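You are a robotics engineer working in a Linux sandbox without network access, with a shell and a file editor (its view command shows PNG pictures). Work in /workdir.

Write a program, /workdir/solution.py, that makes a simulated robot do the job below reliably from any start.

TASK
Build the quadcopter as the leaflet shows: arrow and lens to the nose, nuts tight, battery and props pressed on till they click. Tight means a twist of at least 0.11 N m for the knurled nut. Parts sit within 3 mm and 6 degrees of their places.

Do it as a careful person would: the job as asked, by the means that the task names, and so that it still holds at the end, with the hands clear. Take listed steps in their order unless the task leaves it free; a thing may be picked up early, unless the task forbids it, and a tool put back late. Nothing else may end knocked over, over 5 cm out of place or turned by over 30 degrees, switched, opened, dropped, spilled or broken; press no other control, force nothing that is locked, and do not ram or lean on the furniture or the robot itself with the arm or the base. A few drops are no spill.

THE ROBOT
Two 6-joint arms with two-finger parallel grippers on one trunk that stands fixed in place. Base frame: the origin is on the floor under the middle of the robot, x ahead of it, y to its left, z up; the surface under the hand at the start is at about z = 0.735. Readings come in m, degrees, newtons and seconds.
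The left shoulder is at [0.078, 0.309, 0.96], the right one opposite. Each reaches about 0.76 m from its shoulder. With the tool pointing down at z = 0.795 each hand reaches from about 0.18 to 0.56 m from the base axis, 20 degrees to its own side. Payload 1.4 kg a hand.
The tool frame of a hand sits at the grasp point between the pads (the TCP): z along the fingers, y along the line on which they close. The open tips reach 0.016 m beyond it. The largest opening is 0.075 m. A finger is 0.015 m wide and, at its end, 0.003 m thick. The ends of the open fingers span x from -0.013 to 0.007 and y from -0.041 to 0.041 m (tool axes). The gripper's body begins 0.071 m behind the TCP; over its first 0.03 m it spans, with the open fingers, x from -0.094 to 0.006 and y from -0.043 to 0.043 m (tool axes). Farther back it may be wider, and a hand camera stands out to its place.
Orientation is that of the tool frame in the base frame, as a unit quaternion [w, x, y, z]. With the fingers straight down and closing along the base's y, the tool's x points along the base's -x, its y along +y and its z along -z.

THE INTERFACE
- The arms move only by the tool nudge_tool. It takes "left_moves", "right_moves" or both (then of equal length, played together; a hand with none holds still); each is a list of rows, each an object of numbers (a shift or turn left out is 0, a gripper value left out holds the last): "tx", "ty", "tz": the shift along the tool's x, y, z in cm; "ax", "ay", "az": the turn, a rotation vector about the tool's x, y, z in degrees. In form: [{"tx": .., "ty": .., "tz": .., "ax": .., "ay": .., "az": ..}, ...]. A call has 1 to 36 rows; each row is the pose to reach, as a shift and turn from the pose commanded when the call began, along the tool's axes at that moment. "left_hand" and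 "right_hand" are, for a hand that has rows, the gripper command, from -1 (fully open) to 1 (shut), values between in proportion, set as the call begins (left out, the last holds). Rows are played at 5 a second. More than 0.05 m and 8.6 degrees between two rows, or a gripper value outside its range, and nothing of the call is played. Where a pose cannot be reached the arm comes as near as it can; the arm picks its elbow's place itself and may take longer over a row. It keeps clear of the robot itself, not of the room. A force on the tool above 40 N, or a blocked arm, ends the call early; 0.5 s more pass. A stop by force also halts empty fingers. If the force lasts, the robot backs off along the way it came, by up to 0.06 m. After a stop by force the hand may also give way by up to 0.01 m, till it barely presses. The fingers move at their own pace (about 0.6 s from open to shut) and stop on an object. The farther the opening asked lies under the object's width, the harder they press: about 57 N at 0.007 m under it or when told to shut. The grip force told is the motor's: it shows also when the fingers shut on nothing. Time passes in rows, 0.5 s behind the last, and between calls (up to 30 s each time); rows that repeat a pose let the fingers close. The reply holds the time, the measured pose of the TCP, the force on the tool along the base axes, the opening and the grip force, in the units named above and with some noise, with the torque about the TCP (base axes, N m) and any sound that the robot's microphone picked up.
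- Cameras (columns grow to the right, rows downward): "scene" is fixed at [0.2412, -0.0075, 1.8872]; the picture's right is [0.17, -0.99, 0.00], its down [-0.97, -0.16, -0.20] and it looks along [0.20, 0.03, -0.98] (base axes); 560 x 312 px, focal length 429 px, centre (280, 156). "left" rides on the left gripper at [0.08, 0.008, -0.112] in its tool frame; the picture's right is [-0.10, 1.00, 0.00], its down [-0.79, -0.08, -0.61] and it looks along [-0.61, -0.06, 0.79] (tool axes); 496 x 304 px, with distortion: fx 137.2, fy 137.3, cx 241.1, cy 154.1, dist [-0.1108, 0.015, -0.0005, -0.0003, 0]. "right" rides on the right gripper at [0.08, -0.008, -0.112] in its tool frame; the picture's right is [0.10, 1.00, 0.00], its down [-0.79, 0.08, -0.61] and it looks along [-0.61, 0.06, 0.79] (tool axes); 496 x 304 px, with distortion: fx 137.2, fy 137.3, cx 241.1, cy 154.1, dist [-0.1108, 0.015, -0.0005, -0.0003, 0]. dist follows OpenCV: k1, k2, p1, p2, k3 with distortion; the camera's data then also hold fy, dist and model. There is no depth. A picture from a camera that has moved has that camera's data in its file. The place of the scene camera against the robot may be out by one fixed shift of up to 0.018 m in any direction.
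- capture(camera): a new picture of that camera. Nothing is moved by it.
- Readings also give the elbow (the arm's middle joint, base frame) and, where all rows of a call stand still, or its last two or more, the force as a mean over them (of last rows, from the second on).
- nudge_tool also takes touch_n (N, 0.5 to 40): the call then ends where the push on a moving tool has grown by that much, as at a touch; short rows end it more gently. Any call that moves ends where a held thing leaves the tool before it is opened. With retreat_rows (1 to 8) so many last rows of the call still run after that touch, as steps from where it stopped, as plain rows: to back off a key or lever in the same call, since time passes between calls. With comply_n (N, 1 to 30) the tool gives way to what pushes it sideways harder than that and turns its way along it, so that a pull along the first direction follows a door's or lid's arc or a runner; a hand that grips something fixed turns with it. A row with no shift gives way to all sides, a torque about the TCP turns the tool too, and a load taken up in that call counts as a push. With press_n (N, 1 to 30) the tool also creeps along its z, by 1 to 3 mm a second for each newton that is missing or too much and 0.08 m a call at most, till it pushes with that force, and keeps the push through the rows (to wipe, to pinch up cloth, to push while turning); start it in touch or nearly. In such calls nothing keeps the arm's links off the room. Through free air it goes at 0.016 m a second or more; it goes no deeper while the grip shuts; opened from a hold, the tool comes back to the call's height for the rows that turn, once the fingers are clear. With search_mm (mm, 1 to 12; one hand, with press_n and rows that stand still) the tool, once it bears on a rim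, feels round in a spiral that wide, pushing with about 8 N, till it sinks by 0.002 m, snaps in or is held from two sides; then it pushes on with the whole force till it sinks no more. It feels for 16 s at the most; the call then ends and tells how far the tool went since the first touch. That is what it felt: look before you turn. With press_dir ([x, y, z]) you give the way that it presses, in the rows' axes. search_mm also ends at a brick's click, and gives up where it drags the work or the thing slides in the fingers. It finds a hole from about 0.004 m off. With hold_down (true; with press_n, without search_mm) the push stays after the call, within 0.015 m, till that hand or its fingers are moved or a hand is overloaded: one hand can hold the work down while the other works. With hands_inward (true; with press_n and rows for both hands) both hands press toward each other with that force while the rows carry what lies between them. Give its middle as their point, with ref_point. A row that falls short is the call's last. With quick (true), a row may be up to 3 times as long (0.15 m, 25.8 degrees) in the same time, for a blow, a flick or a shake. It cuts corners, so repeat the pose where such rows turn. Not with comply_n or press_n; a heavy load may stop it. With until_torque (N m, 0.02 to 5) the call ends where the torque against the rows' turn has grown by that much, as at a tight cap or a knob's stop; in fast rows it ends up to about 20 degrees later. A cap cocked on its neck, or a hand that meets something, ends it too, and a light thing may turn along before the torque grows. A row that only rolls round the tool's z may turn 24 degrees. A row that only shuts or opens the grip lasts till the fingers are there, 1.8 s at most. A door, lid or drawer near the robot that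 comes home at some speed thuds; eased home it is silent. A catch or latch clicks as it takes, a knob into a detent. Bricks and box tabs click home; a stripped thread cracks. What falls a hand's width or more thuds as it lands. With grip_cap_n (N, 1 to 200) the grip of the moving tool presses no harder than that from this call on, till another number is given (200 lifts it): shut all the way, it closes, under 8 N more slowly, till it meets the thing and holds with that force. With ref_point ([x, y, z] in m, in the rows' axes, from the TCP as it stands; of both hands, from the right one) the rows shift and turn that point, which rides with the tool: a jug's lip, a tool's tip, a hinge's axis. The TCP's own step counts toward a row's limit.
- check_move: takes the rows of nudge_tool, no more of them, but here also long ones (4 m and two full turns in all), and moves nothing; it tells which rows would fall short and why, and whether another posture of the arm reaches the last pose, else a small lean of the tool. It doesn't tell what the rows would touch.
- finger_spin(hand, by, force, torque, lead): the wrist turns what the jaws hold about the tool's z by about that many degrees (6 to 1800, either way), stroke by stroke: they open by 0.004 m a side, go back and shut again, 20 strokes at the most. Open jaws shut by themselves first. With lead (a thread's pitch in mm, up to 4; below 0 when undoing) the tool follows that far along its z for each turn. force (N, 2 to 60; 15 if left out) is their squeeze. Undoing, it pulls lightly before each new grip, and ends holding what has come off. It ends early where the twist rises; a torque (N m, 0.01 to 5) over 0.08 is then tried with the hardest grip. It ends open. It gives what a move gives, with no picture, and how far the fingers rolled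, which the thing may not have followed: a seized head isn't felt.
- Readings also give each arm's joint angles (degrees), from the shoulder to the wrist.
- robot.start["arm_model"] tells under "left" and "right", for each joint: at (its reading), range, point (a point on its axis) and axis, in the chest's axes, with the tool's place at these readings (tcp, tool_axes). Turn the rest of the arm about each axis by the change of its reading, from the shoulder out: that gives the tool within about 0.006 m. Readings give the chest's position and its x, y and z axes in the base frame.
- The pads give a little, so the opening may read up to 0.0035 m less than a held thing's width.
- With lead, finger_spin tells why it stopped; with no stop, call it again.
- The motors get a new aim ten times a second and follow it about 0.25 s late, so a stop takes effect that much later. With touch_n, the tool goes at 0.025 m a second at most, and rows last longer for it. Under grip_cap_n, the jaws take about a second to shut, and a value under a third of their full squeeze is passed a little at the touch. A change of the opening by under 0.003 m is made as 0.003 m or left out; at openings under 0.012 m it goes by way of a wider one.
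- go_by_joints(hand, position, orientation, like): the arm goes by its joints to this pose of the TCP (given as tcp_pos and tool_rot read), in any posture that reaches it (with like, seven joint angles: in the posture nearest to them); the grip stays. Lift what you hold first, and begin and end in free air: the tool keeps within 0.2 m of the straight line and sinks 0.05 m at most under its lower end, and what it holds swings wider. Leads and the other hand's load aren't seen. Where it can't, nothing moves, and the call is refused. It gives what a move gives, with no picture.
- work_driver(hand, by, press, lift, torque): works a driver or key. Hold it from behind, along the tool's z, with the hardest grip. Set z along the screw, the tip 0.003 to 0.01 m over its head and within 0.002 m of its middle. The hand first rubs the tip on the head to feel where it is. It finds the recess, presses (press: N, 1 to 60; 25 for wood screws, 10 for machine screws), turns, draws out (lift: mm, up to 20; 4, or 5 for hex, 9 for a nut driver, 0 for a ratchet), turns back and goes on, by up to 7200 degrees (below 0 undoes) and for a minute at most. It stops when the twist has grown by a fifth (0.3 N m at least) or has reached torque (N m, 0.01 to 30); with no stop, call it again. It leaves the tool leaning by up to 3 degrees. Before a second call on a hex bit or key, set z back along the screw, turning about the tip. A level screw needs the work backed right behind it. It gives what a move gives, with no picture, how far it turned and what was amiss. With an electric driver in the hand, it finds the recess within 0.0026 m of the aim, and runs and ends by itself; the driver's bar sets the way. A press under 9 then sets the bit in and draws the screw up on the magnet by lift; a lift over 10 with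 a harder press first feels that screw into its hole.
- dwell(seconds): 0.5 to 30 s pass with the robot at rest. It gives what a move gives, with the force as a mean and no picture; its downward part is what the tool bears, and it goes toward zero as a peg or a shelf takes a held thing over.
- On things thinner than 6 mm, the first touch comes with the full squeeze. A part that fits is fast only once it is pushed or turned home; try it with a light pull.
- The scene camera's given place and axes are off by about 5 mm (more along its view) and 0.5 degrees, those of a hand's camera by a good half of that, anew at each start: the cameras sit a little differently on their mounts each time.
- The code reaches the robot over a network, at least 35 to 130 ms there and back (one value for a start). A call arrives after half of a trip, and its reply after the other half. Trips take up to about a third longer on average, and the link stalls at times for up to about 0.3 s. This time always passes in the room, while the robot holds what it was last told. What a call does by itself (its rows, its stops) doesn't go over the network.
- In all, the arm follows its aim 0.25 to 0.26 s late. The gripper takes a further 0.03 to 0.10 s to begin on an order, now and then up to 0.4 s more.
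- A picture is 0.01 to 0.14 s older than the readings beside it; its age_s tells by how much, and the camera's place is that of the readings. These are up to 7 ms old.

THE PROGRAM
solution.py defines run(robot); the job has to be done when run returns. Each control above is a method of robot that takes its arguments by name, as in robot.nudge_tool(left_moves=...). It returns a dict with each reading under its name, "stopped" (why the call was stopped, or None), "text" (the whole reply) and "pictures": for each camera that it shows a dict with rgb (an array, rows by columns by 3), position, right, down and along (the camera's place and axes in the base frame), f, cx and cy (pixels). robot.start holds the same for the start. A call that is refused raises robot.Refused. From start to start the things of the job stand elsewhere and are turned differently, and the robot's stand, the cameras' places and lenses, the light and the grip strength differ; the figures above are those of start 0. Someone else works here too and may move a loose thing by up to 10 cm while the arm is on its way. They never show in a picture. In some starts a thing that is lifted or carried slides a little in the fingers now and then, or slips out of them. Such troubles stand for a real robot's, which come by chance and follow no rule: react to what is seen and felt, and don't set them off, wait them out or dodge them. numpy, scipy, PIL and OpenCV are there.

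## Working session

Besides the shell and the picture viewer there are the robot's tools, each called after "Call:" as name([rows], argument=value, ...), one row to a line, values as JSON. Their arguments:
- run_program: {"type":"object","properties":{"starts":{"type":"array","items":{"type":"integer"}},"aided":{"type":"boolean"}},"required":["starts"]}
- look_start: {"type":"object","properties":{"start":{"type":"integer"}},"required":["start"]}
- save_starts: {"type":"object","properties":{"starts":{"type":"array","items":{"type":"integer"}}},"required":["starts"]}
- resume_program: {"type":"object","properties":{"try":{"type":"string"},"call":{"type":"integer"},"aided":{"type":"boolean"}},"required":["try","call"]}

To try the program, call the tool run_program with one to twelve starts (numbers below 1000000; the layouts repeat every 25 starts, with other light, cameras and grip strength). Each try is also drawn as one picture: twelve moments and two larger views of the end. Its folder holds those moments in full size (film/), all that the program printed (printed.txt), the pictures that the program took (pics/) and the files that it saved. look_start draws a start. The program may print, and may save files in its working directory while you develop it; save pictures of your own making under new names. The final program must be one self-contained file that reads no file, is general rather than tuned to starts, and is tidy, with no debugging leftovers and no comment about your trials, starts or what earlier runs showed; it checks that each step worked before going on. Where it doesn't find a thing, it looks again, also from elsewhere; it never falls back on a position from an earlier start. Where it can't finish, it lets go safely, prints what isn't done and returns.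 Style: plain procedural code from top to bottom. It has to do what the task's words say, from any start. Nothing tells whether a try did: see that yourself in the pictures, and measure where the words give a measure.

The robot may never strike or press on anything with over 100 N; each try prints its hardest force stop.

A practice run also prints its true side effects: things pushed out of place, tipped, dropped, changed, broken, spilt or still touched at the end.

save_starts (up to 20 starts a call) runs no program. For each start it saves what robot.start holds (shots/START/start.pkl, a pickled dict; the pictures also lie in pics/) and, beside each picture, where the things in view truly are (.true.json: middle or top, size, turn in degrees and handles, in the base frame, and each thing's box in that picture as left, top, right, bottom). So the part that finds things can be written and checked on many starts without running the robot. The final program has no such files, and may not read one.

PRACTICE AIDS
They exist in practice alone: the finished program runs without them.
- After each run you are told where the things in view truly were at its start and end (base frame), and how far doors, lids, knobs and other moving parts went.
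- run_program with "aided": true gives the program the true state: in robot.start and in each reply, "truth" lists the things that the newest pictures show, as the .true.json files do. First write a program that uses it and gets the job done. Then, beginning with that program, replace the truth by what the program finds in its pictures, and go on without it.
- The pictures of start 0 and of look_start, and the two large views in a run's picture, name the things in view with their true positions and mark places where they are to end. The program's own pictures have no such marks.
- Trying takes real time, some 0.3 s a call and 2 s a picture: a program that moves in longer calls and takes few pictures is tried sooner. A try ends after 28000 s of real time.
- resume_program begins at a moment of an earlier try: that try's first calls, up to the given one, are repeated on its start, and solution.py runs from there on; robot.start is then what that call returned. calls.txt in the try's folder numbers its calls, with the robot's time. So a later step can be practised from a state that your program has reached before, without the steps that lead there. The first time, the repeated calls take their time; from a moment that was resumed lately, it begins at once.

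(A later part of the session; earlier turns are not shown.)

```bash
cd /workdir && cat src/d_cam.py src/e_arm.py src/f_belief.py src/g_see.py
```

```text
# ---------------------------------------------------------------- pictures

def make_view(picture):
    axes = np.array([picture['right'], picture['down'], picture['along']], float).T
    return {'T': pose(picture['position'], Rotation.from_matrix(axes).as_matrix()),
            'f': np.array([picture['f'], picture.get('fy', picture['f'])]),
            'c': np.array([picture['cx'], picture['cy']]),
            'dist': np.array(picture.get('dist', [0] * 5), float),
            'image': np.asarray(picture['rgb'], np.float32) / 180}


def project(view, points):
    """Pixel places of points; those behind the camera land far outside."""
    X = (points - view['T'][:3, 3]) @ view['T'][:3, :3]
    z = np.maximum(X[..., 2], 0.2 * np.hypot(X[..., 0], X[..., 1]) + 1e-9)
    x, y = X[..., 0] / z, X[..., 1] / z
    k1, k2, p1, p2, k3 = view['dist']
    r = x * x + y * y
    g = 1 + r * (k1 + r * (k2 + r * k3))
    return np.stack([x * g + 2 * p1 * x * y + p2 * (r + 2 * x * x),
                     y * g + p1 * (r + 2 * y * y) + 2 * p2 * x * y], -1) * view['f'] + view['c']


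def rays_through(view, pixels):
    K = np.array([[view['f'][0], 0, view['c'][0]], [0, view['f'][1], view['c'][1]], [0, 0, 1]])
    flat = cv2.undistortPointsIter(np.asarray(pixels, float).reshape(-1, 1, 2), K, view['dist'], None, None,
                                   (cv2.TERM_CRITERIA_COUNT, 25, 0))[:, 0]
    return unit(np.c_[flat, np.ones(len(flat))]) @ view['T'][:3, :3].T


def in_picture(view, pixels, border=2):
    rows, columns = view['image'].shape[:2]
    return ((pixels >= border) & (pixels <= np.array([columns, rows]) - 1 - border)).all(-1)


def sample(image, pixels):
    """Values of an image at pixel places of shape (n, m, 2)."""
    pixels = pixels.astype(np.float32)
    return cv2.remap(image, pixels[..., 0], pixels[..., 1], cv2.INTER_LINEAR, borderMode=cv2.BORDER_REPLICATE)


def pixel_slopes(view, points, normals):
    """How far the pictured points move along the normals for each metre along x, y and z."""
    steps = project(view, points[:, None] + np.r_[np.zeros((1, 3)), np.eye(3) * 1e-5])
    return np.einsum('nkp,np->nk', steps[:, 1:] - steps[:, :1], normals) / 1e-5


def outline_samples(view, scene, wanted):
    """Points on the visible outlines of the wanted things, with the colours on both sides."""
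    eye, found = view['T'][:3, 3], []
    for k in wanted:
        shape, T = scene[k]
        a, b, s, f, g = shape['edges'].T
        o = (eye - T[:3, 3]) @ T[:3, :3]
        facing = shape['planes'][..., :3] @ o + shape['planes'][..., 3] > 0
        edge = np.nonzero(facing[s, f] != facing[s, g])[0]
        A, B = shape['points'][a[edge]], shape['points'][b[edge]]
        length = np.linalg.norm(B - A, axis=1)
        closest = A + (B - A) * np.clip(((o - A) * (B - A)).sum(1) / (length ** 2 + 1e-12), 0, 1)[:, None]
        count = np.ceil(length / np.linalg.norm(closest - o, axis=1) * view['f'][0] / 2).clip(1, 250).astype(int)
        i = np.repeat(np.arange(len(edge)), count)
        t = (np.arange(len(i)) - np.repeat(np.cumsum(count) - count, count) + 0.5) / count[i]
        local, step = A[i] + (B - A)[i] * t[:, None], (B - A)[i] / count[i, None]
        found.append(np.c_[np.full(len(i), k), s[edge][i], edge[i], t, local, carry(T, local), step @ T[:3, :3].T])
    found = np.concatenate(found)
    found = found[in_picture(view, project(view, found[:, 7:10]), 3)]
    if not len(found):
        return None
    thing, solid, world = found[:, 0].astype(int), found[:, 1].astype(int), found[:, 7:10]
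    pixel = project(view, world)
    along = (project(view, world + found[:, 10:] * 0.01) - pixel) * 100
    normal = unit(along)[:, ::-1] * [-1, 1]
    rays = rays_through(view, np.r_[pixel + 0.15 * normal, pixel - 0.15 * normal])
    depth, met, met_solid, colour = (v.reshape(2, -1) for v in cast(scene, eye, rays))
    own = (met == thing) & (met_solid == solid)
    inner, n = own[1].astype(int), np.arange(len(thing))
    normal *= (2 * inner - 1)[:, None]
    inside, outside = colour[inner, n], colour[1 - inner, n]
    keep = (own[0] != own[1]) & (inside != outside)
    for c in ('hand', 'none'):
        keep &= (outside != COLOUR_ID[c]) & (inside != COLOUR_ID[c])
    samples = {'thing': thing, 'solid': solid, 'edge': found[:, 2].astype(int), 't': found[:, 3],
               'local': found[:, 4:7], 'world': world, 'pixel': pixel, 'normal': normal, 'inside': inside,
               'outside': outside, 'weight': np.minimum(np.linalg.norm(along, axis=1) / 2, 1)}
    return {key: value[keep] for key, value in samples.items()} if keep.any() else None


def find_edges(view, samples, reach):
    """The three best edges across each outline sample: their offsets in pixels and their merits."""
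    offsets = np.arange(-reach - 2, reach + 2.1, 0.5)
    normal = samples['normal']
    line = samples['pixel'][:, None] + normal[:, None] * offsets[:, None]
    side = normal[:, None, ::-1] * [-0.8, 0.8]
    profile = sum(sample(view['image'], line + k * side) for k in (-1, 0, 1)) / 3
    a, b = PALETTE[samples['inside']], PALETTE[samples['outside']]
    contrast = b - a
    contrast -= 0.6 * contrast.mean(1, keepdims=True)
    unsure = np.isin(samples['inside'], COLOUR_ID['silver']) | np.isin(samples['outside'], COLOUR_ID['silver'])
    unsure &= np.ptp(contrast, axis=1) < 0.05
    level = np.einsum('nmk,nk->nm', profile, unit(contrast))
    slope = (level[:, 4:] - level[:, :-4]) / 2 + level[:, 3:-1] - level[:, 1:-3]
    slope[unsure] = abs(slope[unsure])
    before, middle, after = slope[:, 1:-3], slope[:, 2:-2], slope[:, 3:-1]
    fine = np.clip((before - after) / np.minimum(before - 2 * middle + after, -1e-6), -1, 1) / 4
    merit = middle ** 2 / (middle ** 2 + 0.2 ** 2) * ((middle >= before) & (middle > after) & (middle > 0.05))
    merit *= in_picture(view, line[:, 4:-4], 2)
    best = np.argsort(-merit, axis=1)[:, :3]
    return np.take_along_axis(offsets[4:-4] + fine, best, 1), np.take_along_axis(merit, best, 1)


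# ---------------------------------------------------------------- the arms' geometry

SIDE = {'left': 1, 'right': -1}
JOINTS = [0, 1, 3, 4, 5, 6]
LOWEST = np.array([-100, -60, 29, -85, 18, -116.0])
HIGHEST = np.array([100, 114, 160, 85, 162, 116.0])
UPPER_ARM, FOREARM, ELBOW_STEP, WRIST_LINK = 0.264, 0.245, 0.06, 0.074
WRIST_IN_TOOL = np.array([-0.044, 0, -0.1663])
PAD = np.array([0.6, 0, 9]) * MM
DOWN = np.diag([-1.0, 1, -1])


def shoulder(hand):
    return np.array([0.06, 0.3 * SIDE[hand], 0.96])


def chain(hand, q):
    """For joint angles in degrees: a point on each joint's axis, the axes, and the tool's pose (base frame)."""
    s, q = SIDE[hand], np.moveaxis(np.asarray(q, float), -1, 0)
    R1 = turn(2, -s * q[0])
    R2, R3, R4 = (R1 @ turn(1, a) for a in (q[1], q[1] + q[2] - 90, q[1] + q[2] + q[3] - 180))
    R6 = R4 @ turn(0, s * (q[4] - 90)) @ turn(2, s * q[5]) @ DOWN
    p2 = shoulder(hand) + 0.02 * R1[..., 0]
    p3 = p2 + UPPER_ARM * R2[..., 2]
    p4 = p3 + R3 @ [FOREARM, 0, ELBOW_STEP]
    p5 = p4 - WRIST_LINK * R4[..., 2]
    points = np.stack([p2 - 0.02 * R1[..., 0], p2, p3, p4, p5, p5], -2)
    axes = np.stack([-s * R1[..., 2], R1[..., 1], R1[..., 1], R1[..., 1], s * R4[..., 0], -s * R6[..., 2]], -2)
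    return points, axes, pose(p5 - R6 @ WRIST_IN_TOOL, R6)


def tool_at(hand, q):
    return chain(hand, q)[2]


def joint_slopes(hand, q, point=None):
    """How a point of the tool (its TCP if none is given) shifts and turns for each degree of each joint."""
    points, axes, T = chain(hand, q)
    point = T[:3, 3] if point is None else point
    return np.radians(np.c_[np.cross(axes, point - points), axes]).T


def joints_for(hand, T):
    """Joint angles for tool poses; one out of reach gets a stretched elbow."""
    s, R = SIDE[hand], T[..., :3, :3]
    wrist = T[..., :3, 3] + R @ WRIST_IN_TOOL - shoulder(hand)
    swing = heading(wrist)
    R = turn(2, -swing) @ R @ DOWN
    pitch = np.arctan2(R[..., 0, 2], R[..., 2, 2])
    pitch -= 2 * np.pi * (pitch > 2)
    side = -np.arcsin(np.clip(R[..., 1, 2], -1, 1))
    roll = np.arctan2(R[..., 1, 0], R[..., 1, 1])
    x = np.hypot(wrist[..., 0], wrist[..., 1]) - 0.02 + WRIST_LINK * np.sin(pitch)
    z = wrist[..., 2] + WRIST_LINK * np.cos(pitch)
    lower = np.hypot(FOREARM, ELBOW_STEP)
    bend = np.arccos(np.clip((x * x + z * z - UPPER_ARM ** 2 - lower ** 2) / (2 * UPPER_ARM * lower), -1, 1))
    q2 = np.arctan2(x, z) - np.arctan2(lower * np.sin(bend), UPPER_ARM + lower * np.cos(bend))
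    q3 = bend + np.arctan2(ELBOW_STEP, FOREARM)
    q4 = pitch - q2 - q3 + np.pi
    return np.degrees(np.stack([-s * np.radians(swing), q2, q3, q4, np.pi / 2 + s * side, s * roll], -1))


def spare(q):
    """The degrees that joint angles keep from their useful limits."""
    return np.minimum(q - LOWEST, HIGHEST - q).min(-1)


def weight_torques(hand, q):
    """About what the links' weight puts on each joint, in N m."""
    points, axes, T = chain(hand, q)
    centres = np.r_[(points[1:4] + points[2:5]) / 2, carry(T, np.array([[-0.044, 0, -0.146], [-0.035, 0, -0.095]]))]
    weights = np.outer([1.47, 0.98, 0.47, 0.4, 0.6], -9.81 * UP)
    return np.array([(np.cross(centres - points[j], weights)[max(j - 1, 0):] @ axes[j]).sum() for j in range(6)])
# ---------------------------------------------------------------- what is believed, and how surely

# One Kalman filter holds the robot's place against the board, each arm's reading errors and every part's pose.
KIT = {'frame': 1, 'arm': 4, 'clamp': 1, 'driver': 1, 'camera': 1, 'autopilot': 1, 'deck': 1, 'nut': 4, 'battery': 1,
       'green prop': 2, 'orange prop': 2}
OFFSET, DRIFT, SAG, MOUNT, SWELL, PER_ARM = 0, 6, 12, 18, 24, 25
UNKNOWNS = 6 + 2 * PER_ARM + 6 * sum(KIT.values())
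DRIFT_SPREAD = np.array([.2, .2, .2, .3, .3, .3])
WORLD, ARMS, THINGS = {}, {}, {}


def spreads(mm, degrees):
    return np.r_[np.broadcast_to(mm, 3) * MM, np.radians(np.broadcast_to(degrees, 3))]


def begin_belief(start):
    """Sets up the filter; the board is first taken to lie straight ahead."""
    WORLD.update(stand=pose((-0.53, 0, -0.747)), board=np.eye(4), reading=start, views=[], clicks=0)
    first = [spreads((100, 100, 3), (.3, .3, 1.5))]
    for i, hand in enumerate(SIDE):
        ARMS[hand] = {'slot': 6 + PER_ARM * i, 'errors': np.zeros(PER_ARM), 'q': read_angles(hand, start),
                      'opening': start[hand + '_opening']}
        given = inverse(tool_at(hand, ARMS[hand]['q'])) @ make_view(start['pictures'][hand])['T']
        ARMS[hand].update(given_mount=given, mount=given)
        first += [[1.5, 1.5, 1.5, 2, 2.5, 4], DRIFT_SPREAD, [0, .15, .15, .6, .6, 1], spreads(3, .5), [.25]]
    THINGS.clear()
    for kind, count in KIT.items():
        for i in range(count):
            THINGS[kind if count == 1 else f'{kind} {i + 1}'] = {
                'kind': kind, 'slot': 6 + 2 * PER_ARM + 6 * len(THINGS), 'T': np.eye(4), 'hand': None,
                'known': False, 'placed': False}
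    WORLD['spread'] = np.diag(np.concatenate(first + [np.zeros(6 * len(THINGS))]) ** 2)


def read_angles(hand, reading):
    turned = tool_at(hand, np.array(reading[hand + '_joint angles'])[JOINTS])[:3, :3]
    return joints_for(hand, pose(reading[hand + '_tcp_pos'], turned))


def angle_errors(hand, q):
    e = ARMS[hand]['errors']
    return e[OFFSET:DRIFT] + e[DRIFT:SAG] + e[SAG:MOUNT] * weight_torques(hand, q)


def tool_pose(hand, q=None):
    """Where the tool truly is in the board's frame when the joints read q."""
    q = ARMS[hand]['q'] if q is None else np.asarray(q)
    return WORLD['stand'] @ tool_at(hand, q + angle_errors(hand, q.reshape(-1, 6).mean(0)))


def readings_for(hand, T):
    """What the joints read when the tool truly is at T; for a stack of poses, roughly."""
    q = joints_for(hand, inverse(WORLD['stand']) @ T)
    if q.ndim > 1:
        return q - angle_errors(hand, np.array([0, 55, 80, 20, 90, 0.0]))
    return q - angle_errors(hand, q - angle_errors(hand, q))


def place_of(name):
    thing = THINGS[name]
    return tool_pose(thing['hand']) @ thing['T'] if thing['hand'] else thing['T']


def held_by(hand):
    return next((name for name, thing in THINGS.items() if thing['hand'] == hand), None)


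def lever(origin, point):
    L = np.eye(6)
    L[:3, 3:] = np.cross(np.eye(3), point - origin).T
    return L


def both(R):
    return np.kron(np.eye(2), R)


def tool_slopes(hand, point):
    """How a point that rides with the tool shifts and turns with each unknown."""
    stand, q, slot = WORLD['stand'], ARMS[hand]['q'], ARMS[hand]['slot']
    J = both(stand[:3, :3]) @ joint_slopes(hand, q + angle_errors(hand, q), (point - stand[:3, 3]) @ stand[:3, :3])
    A = np.zeros((6, UNKNOWNS))
    A[:, :6] = lever(np.zeros(3), point)
    A[:, slot:slot + MOUNT] = np.c_[J, J, J * weight_torques(hand, q)]
    return A


def camera_slopes(hand, point):
    tool, slot = tool_pose(hand), ARMS[hand]['slot'] + MOUNT
    A = tool_slopes(hand, point)
    A[:, slot:slot + 6] = lever((tool @ ARMS[hand]['mount'])[:3, 3], point) @ both(tool[:3, :3])
    return A


def thing_slopes(name):
    hand, slot = THINGS[name]['hand'], THINGS[name]['slot']
    A = tool_slopes(hand, place_of(name)[:3, 3]) if hand else np.zeros((6, UNKNOWNS))
    A[:, slot:slot + 6] = both(tool_pose(hand)[:3, :3]) if hand else np.eye(6)
    return A


def correct(step):
    WORLD['stand'] = nudged(np.eye(4), step[:6]) @ WORLD['stand']
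    for arm in ARMS.values():
        own = step[arm['slot']:arm['slot'] + PER_ARM]
        arm['errors'] = arm['errors'] + own
        arm['mount'] = nudged(arm['mount'], own[MOUNT:SWELL])
    for thing in THINGS.values():
        thing['T'] = nudged(thing['T'], step[thing['slot']:thing['slot'] + 6])


def learn(A, surprise, spread):
    """Takes in that A times the unknowns' errors is the surprise, give or take the spread."""
    P = WORLD['spread']
    gain = np.linalg.solve(A @ P @ A.T + np.diag(np.square(spread)), A @ P).T
    P = P - gain @ A @ P
    WORLD['spread'] = (P + P.T) / 2
    correct(gain @ surprise)


def loosen(slot, spread):
    i = slot + np.arange(len(spread))
    WORLD['spread'][i, i] += np.square(spread)


def loosen_about(name, point, spread):
    """Makes a thing's pose less sure by shifts, and by turns about a point; all in the frame that it rides with."""
    slot, L = THINGS[name]['slot'], lever(point, THINGS[name]['T'][:3, 3])
    WORLD['spread'][slot:slot + 6, slot:slot + 6] += L @ np.diag(np.square(spread)) @ L.T


def jostle(mm, degrees):
    """All that is fitted may have shifted and turned in the jig together, and each part a little on its own."""
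    A = np.zeros((UNKNOWNS, 6))
    for thing in THINGS.values():
        if thing['placed']:
            A[thing['slot']:thing['slot'] + 6] = lever(np.zeros(3), thing['T'][:3, 3])
            loosen(thing['slot'], spreads((.05, .05, .02), (.02, .02, .2)))
    A *= spreads((mm, mm, 0), (0, 0, degrees))
    WORLD['spread'] += A @ A.T


def put(name, T, spread):
    """Forgets all about a thing's pose and takes it to be T in the board's frame."""
    thing, P = THINGS[name], WORLD['spread']
    thing.update(T=T, hand=None, known=True, seen=True)
    P[thing['slot']:thing['slot'] + 6] = P[:, thing['slot']:thing['slot'] + 6] = 0
    loosen(thing['slot'], spread)


def hand_over(name, hand):
    """From now on the thing rides with that hand, or with none."""
    thing, T, A = THINGS[name], place_of(name), thing_slopes(name)
    if hand:
        tool = tool_pose(hand)
        T, A = inverse(tool) @ T, both(tool[:3, :3].T) @ (A - tool_slopes(hand, T[:3, 3]))
    F = np.eye(UNKNOWNS)
    F[thing['slot']:thing['slot'] + 6] = A
    WORLD['spread'] = F @ WORLD['spread'] @ F.T
    thing.update(T=T, hand=hand)


def note_motion(hand, q):
    """Play in the gears makes the readings' errors wander as the joints turn."""
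    arm = ARMS[hand]
    travel = abs(q - arm['q'])
    keep = np.exp(-(travel + 0.15 * travel.sum()) / 25)
    i = arm['slot'] + DRIFT + np.arange(6)
    WORLD['spread'][i] *= keep[:, None]
    WORLD['spread'][:, i] *= keep
    loosen(i[0], DRIFT_SPREAD * np.sqrt(1 - keep ** 2))
    arm['errors'][DRIFT:SAG] *= keep
    arm['q'] = q


def note_reading(reading):
    WORLD['reading'] = reading
    WORLD['clicks'] += any(sound in str(reading.get('heard')) for sound in ('snap', 'click'))
    for hand, arm in ARMS.items():
        note_motion(hand, read_angles(hand, reading))
        arm['opening'] = reading[hand + '_opening']
# ---------------------------------------------------------------- fitting the shapes to the pictures

def scene_now(hand=None):
    """The shapes and poses of all that is known, by name; a hand's fingers and its load if one is given."""
    scene = {name: (SHAPES[name], WORLD['board']) for name in ('board', 'table')}
    scene.update({name: (SHAPES[thing['kind']], place_of(name)) for name, thing in THINGS.items()
                  if thing['known'] and thing['hand'] in (None, hand)})
    if hand:
        scene['fingers'] = make_shape(finger_solids(ARMS[hand]['opening'])), tool_pose(hand)
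    return scene


def camera_pose(hand):
    return tool_pose(hand) @ ARMS[hand]['mount']


def coarse_pixels(view, step=6):
    rows, columns = view['image'].shape[:2]
    return np.mgrid[step // 2:columns:step, step // 2:rows:step].reshape(2, -1).T


def balance(view, scene):
    """Scales the picture's colours so that the lit board is white."""
    pixels = coarse_pixels(view)
    colour = cast(list(scene.values()), view['T'][:3, 3], rays_through(view, pixels))[3]
    seen = view['image'][pixels[:, 1], pixels[:, 0]][colour == COLOUR_ID['mat']]
    seen = seen[np.ptp(seen, axis=1) < 0.25 * seen.mean(1)]
    if len(seen) > 30:
        level = seen.mean(1)
        low, high = np.percentile(level, [50, 90])
        view['image'] /= np.median(seen[(level >= low) & (level <= high)], axis=0)


def nearest_edges(offsets, merits, shift, scale):
    """For each outline sample moved by the shift: the way to its likeliest edge and that edge's weight."""
    miss = offsets - shift[..., None]
    weight = merits / (1 + (miss / scale) ** 2) ** 2
    best = weight.argmax(-1)[..., None]
    return np.take_along_axis(miss, best, -1)[..., 0], np.take_along_axis(weight, best, -1)[..., 0]


def best_start(B, offsets, merits, reach):
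    """Tries several starting guesses z, for which the samples move by B z, and gives the best outcome."""
    some = slice(None, None, 1 + len(B) // 250)
    B, offsets, merits = B[some], offsets[some], merits[some]
    ways = np.linalg.svd(B, full_matrices=False)[2][:6]
    B = B @ ways.T
    z = np.random.default_rng(0).normal(size=(32, len(ways))) * np.linspace(0, 1.6, 32)[:, None]
    for scale in np.geomspace(max(reach / 4, 1), 0.8, 7):
        miss, weight = nearest_edges(offsets, merits, z @ B.T, scale)
        weight = weight / scale ** 2
        H = (B.T * weight[:, None]) @ B + np.eye(len(ways))
        z = z + np.linalg.solve(H, ((weight * miss) @ B - z)[..., None])[..., 0]
    worth = nearest_edges(offsets, merits, z @ B.T, 1.2)[1].sum(1) - 0.7 * (z * z).sum(1)
    return z[worth.argmax()] @ ways


def fit_outlines(view, scene, names, S, swell):
    """Finds the twists of the named shapes (and the change in how far bright areas swell) that suit the picture.

    S is their spread beforehand. Gives the twists, the information on them, and for each shape the
    number of outline samples in view and the share of them that found an edge.
    """
    values, vectors = np.linalg.eigh(S)
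    L = vectors * np.sqrt(np.maximum(values, 0))
    z, unsure, wanted = np.zeros(len(S)), np.eye(len(S)), [list(scene).index(name) for name in names]
    for attempt in range(4):
        y, moved = L @ z, list(scene.values())
        for i, k in enumerate(wanted):
            moved[k] = moved[k][0], nudged(moved[k][1], y[6 * i:6 * i + 6])
        samples = outline_samples(view, moved, wanted)
        if samples is None:
            return None
        G, J = pixel_slopes(view, samples['world'], samples['normal']), np.zeros((len(samples['world']), len(S)))
        for i, k in enumerate(wanted):
            own = samples['thing'] == k
            J[own, 6 * i:6 * i + 6] = np.c_[G[own], np.cross(samples['world'][own] - moved[k][1][:3, 3], G[own])]
        J[:, -1] = np.clip((PALETTE[samples['inside']] - PALETTE[samples['outside']]).mean(1) / 0.4, -1, 1)
        B = J @ L
        reach = int(np.clip(2.5 + 3 * np.percentile(np.sqrt(((B @ unsure) * B).sum(1)), 80), 2, 16 if not attempt else 6))
        offsets, merits = find_edges(view, samples, reach)
        offsets, weighted = offsets - J[:, -1:] * (swell + y[-1]), merits * samples['weight'][:, None]
        step = best_start(B, offsets, weighted, reach) if not attempt and reach > 2 else np.zeros(len(S))
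        for scale in (1.5, 1.0, 0.7, 0.7):
            miss, weight = nearest_edges(offsets, weighted, B @ step, scale)
            unsure = np.linalg.inv((B.T * weight) @ B / 0.6 ** 2 + np.eye(len(S)))
            step += unsure @ (B.T @ (weight * miss) / 0.6 ** 2 - z - step)
        z += step
        if attempt and np.percentile(abs(B @ step), 90) < 0.5:
            break
    found = (np.minimum(merits / 0.3, 1) * (abs(offsets - (B @ step)[:, None]) < 1)).max(1) * samples['weight']
    counts = np.array([samples['weight'][samples['thing'] == k].sum() for k in wanted])
    shares = np.array([found[samples['thing'] == k].sum() for k in wanted]) / (counts + 1e-9)
    return L @ z, (J.T * weight) @ J / 0.6 ** 2, counts, shares, z @ z


def take_in(hand, view, names, least_share=0.0):
    """Corrects the belief by the outlines of the named things, unless too few of them are found.

    Gives the number of outline samples in view, the share of them that was found, and how unlikely the correction is.
    """
    scene, arm = scene_now(hand), ARMS[hand]
    view['T'] = camera_pose(hand)
    rows = []
    for name in names:
        origin = scene[name][1][:3, 3]
        own = thing_slopes(name) if name in THINGS else tool_slopes(hand, origin) if name == 'fingers' else 0
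        rows.append(own - camera_slopes(hand, origin))
    A, P = np.concatenate(rows + [np.eye(UNKNOWNS)[[arm['slot'] + SWELL]]]), WORLD['spread']
    slack = [spreads(.3, .08) if name == 'board' else spreads(.4, .3) if name == 'fingers' else spreads(.12, .25)
             for name in names]
    S = A @ P @ A.T + np.diag(np.concatenate(slack + [[.1]]) ** 2)
    for i, (shape, T) in enumerate(scene[name] for name in names):
        depth_doubt = (T[:3, 3] - view['T'][:3, 3]) * 0.2 * MM / shape['radius']
        S[6 * i:6 * i + 3, 6 * i:6 * i + 3] += np.outer(depth_doubt, depth_doubt)
    fit = fit_outlines(view, scene, names, S, arm['errors'][SWELL])
    if fit is None:
        return 0, 0, 0
    y, H, counts, shares, strain = fit
    count, share = counts.sum(), counts @ shares / counts.sum()
    if share >= least_share and count > 6:
        P = P - P @ A.T @ np.linalg.solve(np.eye(len(S)) + H @ S, H) @ A @ P
        correct(WORLD['spread'] @ A.T @ np.linalg.solve(S, y))
        WORLD['spread'] = (P + P.T) / 2
        view['T'] = camera_pose(hand)
    return count, share, strain


def take_in_load(hand, view, name):
    """Like take_in for a held part: it counts as having stayed as it was unless a slid or swung pose suits far better."""
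    thing = THINGS[name]
    before, spread = thing['T'], WORLD['spread']
    stayed, tried = take_in(hand, view, [name], 2), []
    for swing in (0, -15, 15, -30, 30, -50, 50):
        if max([stayed[1] - 0.1] + [t[0] for t in tried]) < 0.6:
            thing['T'], WORLD['spread'] = pose(PAD, turn(1, swing)) @ pose(-PAD) @ before, spread.copy()
            loosen_about(name, PAD, spreads((3, .3, 3), (1.5, 6, 1.5)))
            share, strain = take_in(hand, view, [name], 2)[1:]
            tried.append((share - strain / 200 - abs(swing) / 300, thing['T'], WORLD['spread']))
    merit, T, wider = max(tried, key=lambda t: t[0], default=(0, None, None))
    if merit > max(stayed[1] + 0.2, 0.5):
        print(name, 'has slid in the fingers')
        thing['T'], WORLD['spread'] = T, wider
        return take_in(hand, view, [name], 0.5)
    thing['T'], WORLD['spread'] = before, spread
    return take_in(hand, view, [name], 0.5) if thing.pop('just taken', False) else stayed


def digest(hand, picture):
    """Lets one picture of a hand's camera correct the belief; gives the picture as a view."""
    view = make_view(picture)
    note_motion(hand, joints_for(hand, view['T'] @ inverse(ARMS[hand]['given_mount'])))
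    view.update(T=camera_pose(hand), hand=hand, fits={}, load=[held_by(hand)])
    balance(view, scene_now(hand))
    eye = view['T'][:3, 3]
    near = sorted((np.linalg.norm(place_of(name)[:3, 3] - eye), name) for name, thing in THINGS.items()
                  if thing['known'] and thing['hand'] in (None, hand))
    fixed = ['board'] + [name for far, name in near if THINGS[name]['placed'] and far < 0.4]
    view['fits']['fingers'] = take_in(hand, view, ['fingers'], 0.5)
    view['fits']['board'] = take_in(hand, view, fixed, 0.4)
    for far, name in near:
        if THINGS[name]['hand']:
            view['fits'][name] = take_in_load(hand, view, name)
        elif far < 0.33 and name not in fixed:
            view['fits'][name] = take_in(hand, view, [name], 0.5)
    view['scene'] = scene_now(hand)
    return view
```

```bash
cd /workdir && cat src/h_room.py src/i_move.py src/j_find.py
```

```text
# ---------------------------------------------------------------- heights of all that stands on the table

MAP_CORNER, MAP_SIZE = np.array([-0.5, -0.75]), (900, 1500)
TABLE_TOP = -0.012
STAND = np.array([-0.14, 0.2, 0.009])


def top_heights(shape, T):
    """The cells (1 mm) that a shape covers, and the height of its top there."""
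    corners = carry(T, shape['points'])[:, :2]
    low = np.maximum(((corners.min(0) - MAP_CORNER) / MM).astype(int) - 1, 0)
    high = np.minimum(((corners.max(0) - MAP_CORNER) / MM).astype(int) + 3, MAP_SIZE)
    cells = np.mgrid[low[0]:max(high[0], low[0] + 1), low[1]:max(high[1], low[1] + 1)].reshape(2, -1).T
    eye = np.r_[corners.mean(0), 8.0]
    rays = unit(np.c_[MAP_CORNER + cells * MM, np.full(len(cells), 0.02)] - eye)
    depth, met = cast([(shape, T)], eye, rays)[:2]
    met = (met == 0) & (cells < MAP_SIZE).all(1)
    return tuple(cells[met].T), eye[2] + rays[met, 2] * depth[met]


def bare_heights():
    """The table with the board, its pads, stand and pegs, the leaflet, the shelves and the robot's own platform."""
    x, y = MAP_CORNER[:, None, None] + np.mgrid[:MAP_SIZE[0], :MAP_SIZE[1]] * MM
    H = np.where((x > -0.2133) & (x < 0.1733) & (abs(y) < 0.448), 0, TABLE_TOP).astype(np.float32)
    H[np.hypot(abs(x) - MOTOR * MM, abs(y) - MOTOR * MM) < 0.0125] = 0.003
    H[(abs(abs(x + 0.0025) - 0.0425) < 0.02) & (abs(y - 0.2) < 0.02)] = 0.0055
    H[np.hypot(x - STAND[0], y - STAND[1]) < 0.012] = STAND[2]
    for px, py in [(-175 + 46 * i, -355) for i in range(4)] + [(a, b) for a in (-100, -160) for b in (-172, -232)]:
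        H[np.hypot(x - px * MM, y - py * MM) < 0.0025] = 0.004
    H = np.where(abs(y) < 0.225, np.maximum(H, (x - 0.212) * 2.2), H)
    H[y > 0.65] = 0.6
    H[x < WORLD['stand'][0, 3] + 0.175] = 0.15
    return H.astype(np.float32)


def heights(without=()):
    if 'bare' not in WORLD:
        WORLD['bare'] = bare_heights()
    H = WORLD['bare'].copy()
    for name, thing in THINGS.items():
        if thing['known'] and not thing['hand'] and name not in without:
            if 'tops' not in thing or np.greater(gap_between(thing['tops'][0], thing['T']), 0.4).any():
                thing['tops'] = (thing['T'],) + top_heights(SHAPES[thing['kind']], thing['T'])
            _, cells, top = thing['tops']
            H[cells] = np.maximum(H[cells], top)
    return H


def height_at(H, points):
    cells = np.rint((points[..., :2] - MAP_CORNER) / MM).astype(np.int32)
    return H[cells[..., 0].clip(0, MAP_SIZE[0] - 1), cells[..., 1].clip(0, MAP_SIZE[1] - 1)]


def widened(H, mm):
    """The heights with everything grown sideways by about that much."""
    square = int(round(mm * 0.45))
    H = cv2.dilate(H, np.ones((2 * square + 1, 2 * square + 1), np.uint8))
    return cv2.dilate(H, cv2.getStructuringElement(cv2.MORPH_CROSS, (3, 3)), iterations=mm - square)


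def terrain(without=()):
    H = heights(without)
    return {mm: widened(H, mm) for mm in (1, 2, 4, 8, 16)}


FINGER_LEVELS = [-60, -40, -20, 0, 16]
FINGER_SIZES = [-50, -38, -24, -13.5, -5], [10, 10, 10, 7.4, 5.8], [27, 16, 6.5, 4.4, 3.2]


def finger_points():
    """Points over the skin of the finger at positive y, with the jaws shut."""
    points = []
    for z in np.r_[16:-20:-3.0, -20:-61:-4.0]:
        x0, x1, thick = (np.interp(z, FINGER_LEVELS, v) for v in FINGER_SIZES)
        points += [(x, thick, z) for x in np.linspace(x0, x1, 2 + int((x1 - x0) / 4))]
        points += [(x, y, z) for x in (x0, x1) for y in np.arange(0, thick - 1, 3)]
    return np.array(points) * MM


def body_points():
    """Points over the gripper's body, the wrist and the camera on its stalk."""
    box = [(x, y, z) for x in np.linspace(-94, 10, 9) for y in np.linspace(-46, 46, 8) for z in (-68, -84, -101)
           if z == -68 or x in (-94, 10) or abs(y) == 46]
    wrist = [(x, y, z) for x, y in ring(-44, 0, 36, 12) for z in (-120, -150, -180, -205)]
    ball = unit(np.mgrid[-1:2, -1:2, -1:2].reshape(3, -1).T) * 17
    camera = np.r_[ball + [82, 8, -114], ball + [82, -8, -114], np.linspace([10, 0, -106], [70, 0, -112], 6)]
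    return np.r_[box, wrist, camera] * MM


FINGER_POINTS, BODY_POINTS = finger_points(), body_points()


def headroom(maps, T, opening, finger_mm=2, body_mm=8):
    """How far the hand at each tool pose could sink, keeping these distances sideways; for the body, also downward."""
    finger = FINGER_POINTS + np.multiply.outer(opening, [[0, 0.5, 0]])
    fingers, body = carry(T, np.concatenate([finger, finger * [1, -1, 1]], -2)), carry(T, BODY_POINTS)
    return np.minimum((fingers[..., 2] - height_at(maps[finger_mm], fingers)).min(-1),
                      (body[..., 2] - height_at(maps[body_mm], body)).min(-1) - 0.6 * body_mm * MM)


def wrist_over_table(T):
    """Whether the forearm's end keeps away from the shelves beside the table at each tool pose."""
    return abs(T[..., 1, :] @ [-0.044, 0, -0.24, 1]) < 0.55


def skin_points(shape, spacing=0.003):
    """Points along all edges of a shape."""
    A, B = shape['points'][shape['edges'][:, 0]], shape['points'][shape['edges'][:, 1]]
    points = np.concatenate([np.linspace(a, b, 2 + int(np.linalg.norm(b - a) / spacing)) for a, b in zip(A, B)])
    return points[np.unique(np.rint(points / spacing * 3), axis=0, return_index=True)[1]]


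SKIN = {kind: skin_points(SHAPES[kind]) for kind in KIT}
WEIGHT_AT = {kind: SHAPES[kind]['middle'] * [0, 0, 0.9] + [0.066 * (kind == 'arm'), 0, 0] for kind in KIT}


def rested(kind, T, H=None):
    """The pose near T in which a part lies at rest on the heights H, or on level ground."""
    for _ in range(4):
        points, centre = carry(T, SKIN[kind]), T[:3, 3] + T[:3, :3] @ WEIGHT_AT[kind]
        arms, ground = points - centre, 0 if H is None else height_at(H, points)
        rise = np.c_[np.ones(len(points)), arms[:, 1], -arms[:, 0]]
        sink, *tilt = linprog([1, 0, 0], -rise, points[:, 2] - ground, bounds=[(-1, 1), (-.12, .12), (-.12, .12)]).x
        step = np.r_[0, 0, sink, tilt, 0]
        T = nudged(T, lever(centre, T[:3, 3]) @ step)
        if np.abs(tilt).max() < 0.01:
            break
    return T
# ---------------------------------------------------------------- moving arms with soft, sticky joints

STIFFNESS = np.radians([80, 80, 80, 10, 10, 10.0])
# A joint moves only when its command leads by some degrees: more under load, and not the same to both sides.
LOAD_FRICTION, SLACK = np.array([0, .12, 0, .5, 0, 0]), np.array([0, -.29, -.16, -.03, 0, 0])
PARKED = np.array([-15, 5, 95, 75, 90, 0.0])
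OPEN = 0.075


def begin_arms(robot):
    """Each arm has its last command in joint angles, and what has been learnt about its friction."""
    WORLD['robot'] = robot
    for hand, arm in ARMS.items():
        arm['friction'] = np.array([.25, .13, .8, .6, .72, .7])
        set_command(hand)


def set_command(hand):
    """Makes the commanded pose the measured one, so that both are known again."""
    T, q = tool_at(hand, ARMS[hand]['q']), ARMS[hand]['q']
    x, y, z, w = Rotation.from_matrix(T[:3, :3]).as_quat().tolist()
    ARMS[hand]['command'] = q
    try:
        note_reading(WORLD['robot'].go_by_joints(hand=hand, position=T[:3, 3].tolist(), orientation=[w, x, y, z],
                                                 like=np.insert(q, 2, 0).tolist()))
    except WORLD['robot'].Refused as refusal:
        print('could not set the command anew:', refusal)


def play(hand, commands, **options):
    """Plays joint commands as rows; tells whether all of them were played."""
    arm, rows, pace = ARMS[hand], [], 3 if options.get('quick') else 1
    for q in commands:
        last = rows[-1] if rows else arm['command']
        mm, degrees = gap_between(tool_at(hand, last), tool_at(hand, q))
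        rows += list(np.linspace(last, q, 2 + int(max(mm / 42, degrees / 7.5) / pace))[1:])
    for first in range(0, len(rows), 36):
        part = rows[first:first + 36]
        steps = inverse(tool_at(hand, arm['command'])) @ tool_at(hand, part)
        steps = np.c_[steps[:, :3, 3] * 100, Rotation.from_matrix(steps[:, :3, :3]).as_rotvec(degrees=True)]
        moves = [dict(zip(('tx', 'ty', 'tz', 'ax', 'ay', 'az'), step)) for step in steps.tolist()]
        try:
            reply = WORLD['robot'].nudge_tool(**{hand + '_moves': moves}, **options)
        except WORLD['robot'].Refused as refusal:
            reply = {**WORLD['reading'], 'heard': None, 'stopped': str(refusal)}
        note_reading(reply)
        arm['command'], WORLD['stopped'] = part[-1], reply['stopped'] or ''
        if reply['stopped'] or 'out of reach' in reply['text']:
            print('cut short:', reply['stopped'] or 'out of reach')
            set_command(hand)
            return False
    return True


def friction_band(hand, q):
    return ARMS[hand]['friction'] + LOAD_FRICTION * abs(weight_torques(hand, q))


def commands_along(hand, path):
    """Commands that drag the joints along a path; also the way that each one goes last, and where it should end.

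    A joint that has nothing to do keeps its command, so that it cannot creep away.
    """
    at, way, commands, band = ARMS[hand]['q'], np.zeros(6), [], friction_band(hand, path[-1])
    kept = (ARMS[hand]['command'] - SLACK - at).clip(-0.7 * band, 0.7 * band)
    for q in path:
        way = np.where(abs(q - at) > 0.15, np.sign(q - at), way)
        at = np.where((q - at) * way > 0, q, at)
        commands.append(at + SLACK + np.where(way, way * band, kept))
    return commands, way, at + kept * (way == 0)


def follow(hand, path, free=False, **options):
    """Moves along joint angles and ends with slack joints; a move through free air teaches about the friction."""
    arm, before = ARMS[hand], ARMS[hand]['q']
    commands, way, end = commands_along(hand, path)
    if not play(hand, commands + commands[-1:] * 2 + [end + SLACK] * 2, **options):
        return False
    miss = end - arm['q']
    if free and abs(miss).max() > 3.5:
        print('the arm is not where it was sent')
        set_command(hand)
        return False
    if free and arm['q'][2] > 55:
        moved = np.ptp(np.r_[[before], path], axis=0) > 2
        arm['friction'] = arm['friction'] + 0.1 * moved * way * miss.clip(-0.6, 0.6)
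    return True


def slopes_at(hand, point):
    """How a point that rides with the tool shifts and turns, in the board's frame, for each degree of each joint."""
    stand, q = WORLD['stand'], ARMS[hand]['q']
    return both(stand[:3, :3]) @ joint_slopes(hand, q + angle_errors(hand, q), carry(inverse(stand), point[None])[0])


def felt_force(hand):
    reading = WORLD['reading']
    return WORLD['stand'][:3, :3] @ reading.get(hand + '_mean force', reading[hand + '_wrist_force'])


def joint_line(hand, a, b, mm=30.0, degrees=6.0):
    """Joint angles from a (left out) to b, in steps that move the tool by no more than that."""
    far, turned = gap_between(tool_at(hand, a), tool_at(hand, b))
    return list(np.linspace(a, b, 2 + int(max(far / mm, turned / degrees, abs(b - a).max() / degrees)))[1:])


def risen(hand, q, height):
    """Joint angles with the tool that much higher, straight up as far as the arm reaches."""
    T = shifted(tool_at(hand, q), height * UP)
    straight = joints_for(hand, T)
    for share in (1, 0.6, 0.3, 0):
        other = q + share * (straight - q)
        if spare(other) > min(spare(q), 0) - 2.5:
            break
    for _ in range(2):
        other[1] += (T[2, 3] - tool_at(hand, other)[2, 3]) / joint_slopes(hand, other)[2, 1]
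    return other


def rising(hand, q, height, mm=12.0):
    return [risen(hand, q, h) for h in np.linspace(0, height, 2 + int(height / MM / mm))[1:]]


def free_height(maps, hand, q):
    """How far the hand and its load are above all that is near them, at one set of readings or several."""
    T, name = tool_pose(hand, q), held_by(hand)
    room = headroom(maps, T, max(ARMS[hand]['opening'], 0.04), 16, 16)
    if name:
        load = carry(T @ THINGS[name]['T'], SKIN[THINGS[name]['kind']][::3])
        room = np.minimum(room, (load[..., 2] - height_at(maps[16], load)).min(-1))
    return room


def travel(hand, goal, maps=None, **options):
    """Goes up, over and down to the joint readings of the goal."""
    for other in SIDE:
        if other != hand and abs(ARMS[other]['q'] - PARKED).max() > 6 and abs(goal - PARKED).max() > 1:
            travel(other, PARKED)
    maps = maps or terrain()
    for _ in range(3):
        ends = ARMS[hand]['q'], np.asarray(goal, float)
        needs = [np.clip(0.02 - free_height(maps, hand, q), 0, 0.09) for q in ends]
        for extra in np.arange(0, 0.21, 0.02):
            up, down = ([q] + rising(hand, q, need + extra, 20) for q, need in zip(ends, needs))
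            across = joint_line(hand, up[-1], down[-1])
            if free_height(maps, hand, np.array(across)).min() > 0.012:
                break
        if follow(hand, up[1:] + across + down[-2::-1], True, **options):
            return True
        if WORLD['stopped']:
            return False
    return False


def grip_value(opening):
    return float(np.clip(1 - 2 * opening / OPEN, -1, 1))


def set_jaws(hand, opening, **options):
    return play(hand, [ARMS[hand]['command']] * 6, **{hand + '_hand': grip_value(opening)}, **options)


def look(hand):
    view = digest(hand, WORLD['robot'].capture(camera=hand)['pictures'][hand])
    WORLD['views'] = WORLD['views'][-23:] + [view]
    return view


def pointing(hand, target, tilt, roll=0, swing=0):
    """Tool axes that lean outward from the shoulder toward a point."""
    toward = heading(target - carry(WORLD['stand'], shoulder(hand)[None])[0])
    return turn(2, toward + np.asarray(swing)) @ turn(1, -np.asarray(tilt)) @ turn(2, roll) @ DOWN


def viewing_angles(hand, target, distance, maps, swing=0, least_tilt=0):
    """Readings at which the hand points at a target from that far off, leaning as little as it can."""
    tilt, swings, back = (v.ravel() for v in np.meshgrid(
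        np.arange(least_tilt, 66, 5.0), swing * np.array([1, 0.5, 0]), distance + np.arange(0, 0.2, 0.02)))
    R = pointing(hand, target, tilt, 0, swings)
    T = pose(target - back[:, None] * R[:, :, 2], R)
    q = readings_for(hand, T)
    cost = tilt + abs(swings - swing) + back / MM
    for i in np.argsort(cost):
        if spare(q[i]) > 6 and wrist_over_table(T[i]) and headroom(maps, T[i], OPEN, 16, 16) > 0.02 and T[i, 2, 3] > 0.085:
            return q[i]
    return None
# ---------------------------------------------------------------- finding parts

# For each colour: its hue, the hue's leeway (degrees) and the least strength that counts.
TINTS = {'purple': (-104, 30, .3), 'red': (-40, 22, .55), 'blue': (-174, 25, .33), 'teal': (134, 24, .28),
         'green': (87, 28, .33), 'yellow': (31, 15, .7), 'brass': (31, 15, .55), 'orange': (0, 17, .8),
         'cork': (8, 18, .4)}
UPRIGHT, SIDES, OVERTURNED = np.eye(3), [turn(0, 90), turn(0, -90)], turn(0, 180)
# For each kind: its telling colour, how far that lies from its origin, the turn that leaves it the same, its ways to lie.
LOOKS = {
    'battery': ('teal', 20, 180, [UPRIGHT, SIDES[0]]),
    'driver': ('blue', 20, 90, [UPRIGHT, OVERTURNED]),
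    'autopilot': ('red', 20, 360, [UPRIGHT, OVERTURNED]),
    'camera': ('yellow', 15, 360, [UPRIGHT, OVERTURNED, turn(1, 90)] + SIDES),
    'deck': ('purple', 55, 360, [UPRIGHT, OVERTURNED] + SIDES),
    'arm': ('purple', 15, 360, [UPRIGHT] + SIDES),
    'green prop': ('green', 50, 360, [UPRIGHT, SIDES[0], turn(1, 13) @ OVERTURNED]),
    'orange prop': ('orange', 50, 360, [UPRIGHT, SIDES[0], turn(1, 13) @ OVERTURNED]),
    'nut': ('brass', 12, 180, [UPRIGHT, SIDES[0]]),
    'clamp': ('silver', 120, 90, [UPRIGHT])}
ANCHOR = {kind: np.array([ARM_LENGTH * MM * (kind == 'arm'), 0, 0.01]) for kind in KIT}


def tint_score(image, colour):
    """From -1 to 1: how surely each pixel has that colour."""
    r, g, b = np.moveaxis(np.log(image + 0.08), -1, 0)
    u, v = r - b, 2 * g - r - b
    strength = np.hypot(u, v)
    if colour == 'dark':
        return np.minimum((0.6 - image.mean(-1)) / 0.2, (0.45 - strength) / 0.1).clip(-0.4, 0.7)
    if colour not in TINTS:
        return np.minimum((image.mean(-1) - 0.35) / 0.2, (0.3 - strength) / 0.1).clip(-0.5, 0)
    hue, leeway, least = TINTS[colour]
    off = abs((np.degrees(np.arctan2(v, u)) - hue + 180) % 360 - 180)
    return np.minimum((strength - least) / 0.12, (leeway - off) / 6).clip(-0.35, 1)


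def edge_field(image, half):
    """Edges as complex numbers with twice their angle, near 1 in size where the step is well over half."""
    dx, dy = (cv2.Sobel(image, -1, *order).reshape(image.shape[:2] + (-1,)) / 4 for order in ((1, 0), (0, 1)))
    field = ((dx * dx - dy * dy) + 2j * dx * dy).mean(-1)
    return field / (abs(field) + half ** 2)


def ground_grid(centre, cell, size):
    steps = (np.stack(np.meshgrid(*(np.arange(n) - n // 2 for n in size)), -1)) * cell
    return centre + np.concatenate([steps, np.zeros_like(steps[..., :1])], -1)


def paint(shape, T, eye, centre, cell, canvas):
    """Draws a shape's colour numbers onto the ground, as seen from the eye."""
    points = carry(T, shape['points'])
    points = eye + (points - eye) * ((eye[2] - centre[2]) / np.maximum(eye[2] - points[:, 2], 0.01))[:, None]
    spots = ((points[:, :2] - centre[:2]) / cell + np.array(canvas.shape[::-1]) // 2).clip(-2000, 2000)
    spots = np.rint(spots * 16).astype(np.int32)
    for s in np.argsort(shape['centres'] @ T[2, :3]):
        cv2.fillConvexPoly(canvas, cv2.convexHull(spots[shape['spans'][s]]), int(shape['colour'][s]) + 1, shift=4)
    return canvas


def ground_picture(view, centre, cell, size, others):
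    """A view laid onto the ground, and how much each cell counts; the other things and the hand do not count."""
    if 'clear' not in view:
        pixels = coarse_pixels(view, 4)
        own = [view['scene'][name] for name in view['scene'] if name == 'fingers' or name in view.get('load', ())]
        clear = cast(own, view['T'][:3, 3], rays_through(view, pixels))[1] < 0
        clear = cv2.erode(clear.reshape(-1, len(view['image']) // 4).T.astype(np.float32), np.ones((3, 3)))
        view['clear'] = cv2.resize(clear, view['image'].shape[1::-1])
    points, eye = ground_grid(centre, cell, size), view['T'][:3, 3]
    pixels, far = project(view, points), np.linalg.norm(points - eye, axis=-1)
    sharpness = (cell * view['f'][0]) ** 2 * (eye[2] - centre[2]) / far ** 3
    weight = in_picture(view, pixels) * sample(view['clear'], pixels) * np.minimum(sharpness, (cell / 0.0012) ** 2)
    below = eye + (points - eye) * (eye[2] - TABLE_TOP) / (eye[2] - centre[2])
    weight *= (below[..., 0] > -0.228) & (abs(below[..., 1]) < 0.615)
    taken = np.zeros(size[::-1], np.uint8)
    for shape, T in others:
        paint(shape, T, eye, centre, cell, taken)
    taken = cv2.dilate(taken, np.ones((3, 3)), iterations=max(1, round(0.002 / cell)))
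    image = sample(cv2.GaussianBlur(view['image'], (0, 0), 0.5) if cell > 0.002 else view['image'], pixels)
    return image, (weight * (taken == 0)).astype(np.float32)


def match(shape, poses, views, centre, cell, size, others):
    """For each pose shifted by each whole number of cells: how well the views show the shape there.

    Also gives what a perfect likeness would score without a shift.
    """
    colours = [list(COLOURS)[c] for c in np.unique(shape['colour'])]
    total, perfect = np.zeros((len(poses), size, size // 2 + 1), np.complex64), np.zeros(len(poses))
    for view in views:
        image, weight = ground_picture(view, centre, cell, (size, size), others)
        edges = edge_field(np.log(image + 0.15), 0.16) * weight
        seen = np.array([tint_score(image, c) * weight for c in colours] + [edges.real, edges.imag], np.float32)
        drawn = np.zeros((len(poses),) + seen.shape, np.float32)
        for i, T in enumerate(poses):
            canvas = paint(shape, T, view['T'][:3, 3], centre, cell / 2, np.zeros((2 * size, 2 * size), np.uint8))
            masks = np.stack([cv2.resize((canvas == COLOUR_ID[c] + 1).astype(np.float32), (size, size),
                                         interpolation=cv2.INTER_AREA) for c in colours], -1)
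            edges = edge_field(masks, 0.3) * 0.0015 / cell
            drawn[i, :-2], drawn[i, -2], drawn[i, -1] = np.moveaxis(masks, -1, 0), edges.real, edges.imag
            telling = masks @ [c in TINTS or 0.7 * (c == 'dark') for c in colours]
            perfect[i] += ((telling + abs(edges)) * np.maximum(weight, 0.3 * weight.max())).sum()
        total += (fft.rfft2(seen) * fft.rfft2(drawn).conj()).sum(1)
    return fft.fftshift(fft.irfft2(total, (size, size)), axes=(1, 2)), perfect


def best_shifts(scores, cell, reach):
    """For each map of scores: the best one within reach of no shift, and its shift."""
    shifts = ground_grid(np.zeros(3), cell, scores.shape[1:]).reshape(-1, 3)
    near = np.nonzero(np.linalg.norm(shifts, axis=1) <= reach)[0]
    scores = scores.reshape(len(scores), -1)[:, near]
    return scores.max(1), shifts[near[scores.argmax(1)]]


def peaks(scores, count, apart):
    """The rows and columns of the highest values that lie so many cells apart."""
    scores, found = scores.astype(np.float32), []
    while len(found) < count and scores.max() > 0:
        row, column = np.unravel_index(scores.argmax(), scores.shape)
        found.append((row, column))
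        cv2.circle(scores, (int(column), int(row)), apart, 0, -1)
    return found


def locate_board(hand):
    """Looks for the frame in its jig with the cork pads round it, and tries each likely place on the board's outline."""
    picture = WORLD['robot'].capture(camera=hand)['pictures'][hand]
    view = make_view(picture)
    view.update(T=camera_pose(hand), scene=scene_now(hand))
    balance(view, view['scene'])
    landmark = make_shape(frame_solids() + board_solids()[2:6])
    poses, places = pose(R=turn(2, np.arange(-15, 16, 5))), ground_grid(np.zeros(3), 0.003, (240, 240))
    scores = match(landmark, poses, [view], np.zeros(3), 0.003, 240, [])[0] * (abs(places).max(-1) < 0.26)
    before, outcomes = copy.deepcopy((WORLD['stand'], WORLD['spread'], ARMS, THINGS)), []
    for row, column in peaks(scores.max(0), 6, 15):
        found = shifted(poses[scores[:, row, column].argmax()], places[row, column])
        put('frame', np.eye(4), spreads((.4, .4, .1), (.05, .05, .4)))
        THINGS['frame'].update(placed=True, seat=np.eye(4))
        learn(-camera_slopes(hand, found[:3, 3])[[0, 1, 5]], twist_between(np.eye(4), found)[[0, 1, 5]], [.008, .008, .05])
        fits = digest(hand, picture)['fits']
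        count, share, _ = take_in(hand, view, ['frame'], 2)
        outcomes.append((min(fits['board'][1], share) * (count > 40), (WORLD['stand'], WORLD['spread'], {**ARMS}, {**THINGS})))
        recall(copy.deepcopy(before))
    share, outcome = max(outcomes, key=lambda o: o[0], default=(0, None))
    if share > 0.55:
        recall(outcome)
    return share > 0.55


def recall(belief):
    WORLD['stand'], WORLD['spread'], arms, things = belief
    ARMS.update(arms)
    THINGS.update(things)


def find_board():
    """Points a hand at the middle of the table, and at other places if need be, till the board is found."""
    for x, y in ((0, 0), (0, 0), (-0.06, -0.1), (-0.06, 0.1), (0.05, 0.1), (0.05, -0.1)):
        hand = 'right' if ARMS['right']['q'][0] < PARKED[0] + 6 else 'left'
        WORLD['bare'] = np.full(MAP_SIZE, 0.07, np.float32)
        q = viewing_angles(hand, np.array([x, y, 0]), 0.16, terrain(), least_tilt=10)
        if q is not None and travel(hand, q) and locate_board(hand):
            del WORLD['bare']
            return True
    return False


def survey(shift=0.0):
    """Both hands take pictures all over the board from high up; gives the views."""
    views, maps = [], terrain()
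    for hand in ('right', 'left'):
        for i, y in enumerate((-0.04, 0.12, 0.27, 0.42)):
            for x, swing in ((-0.13, 20), (0.07, -20))[::1 - i % 2 * 2]:
                target = np.array([x + shift, (y + shift) * SIDE[hand], 0])
                q = viewing_angles(hand, target, 0.12, maps, swing * (-1) ** i, 5)
                if q is not None and travel(hand, q, maps):
                    views.append(look(hand))
    return views
```

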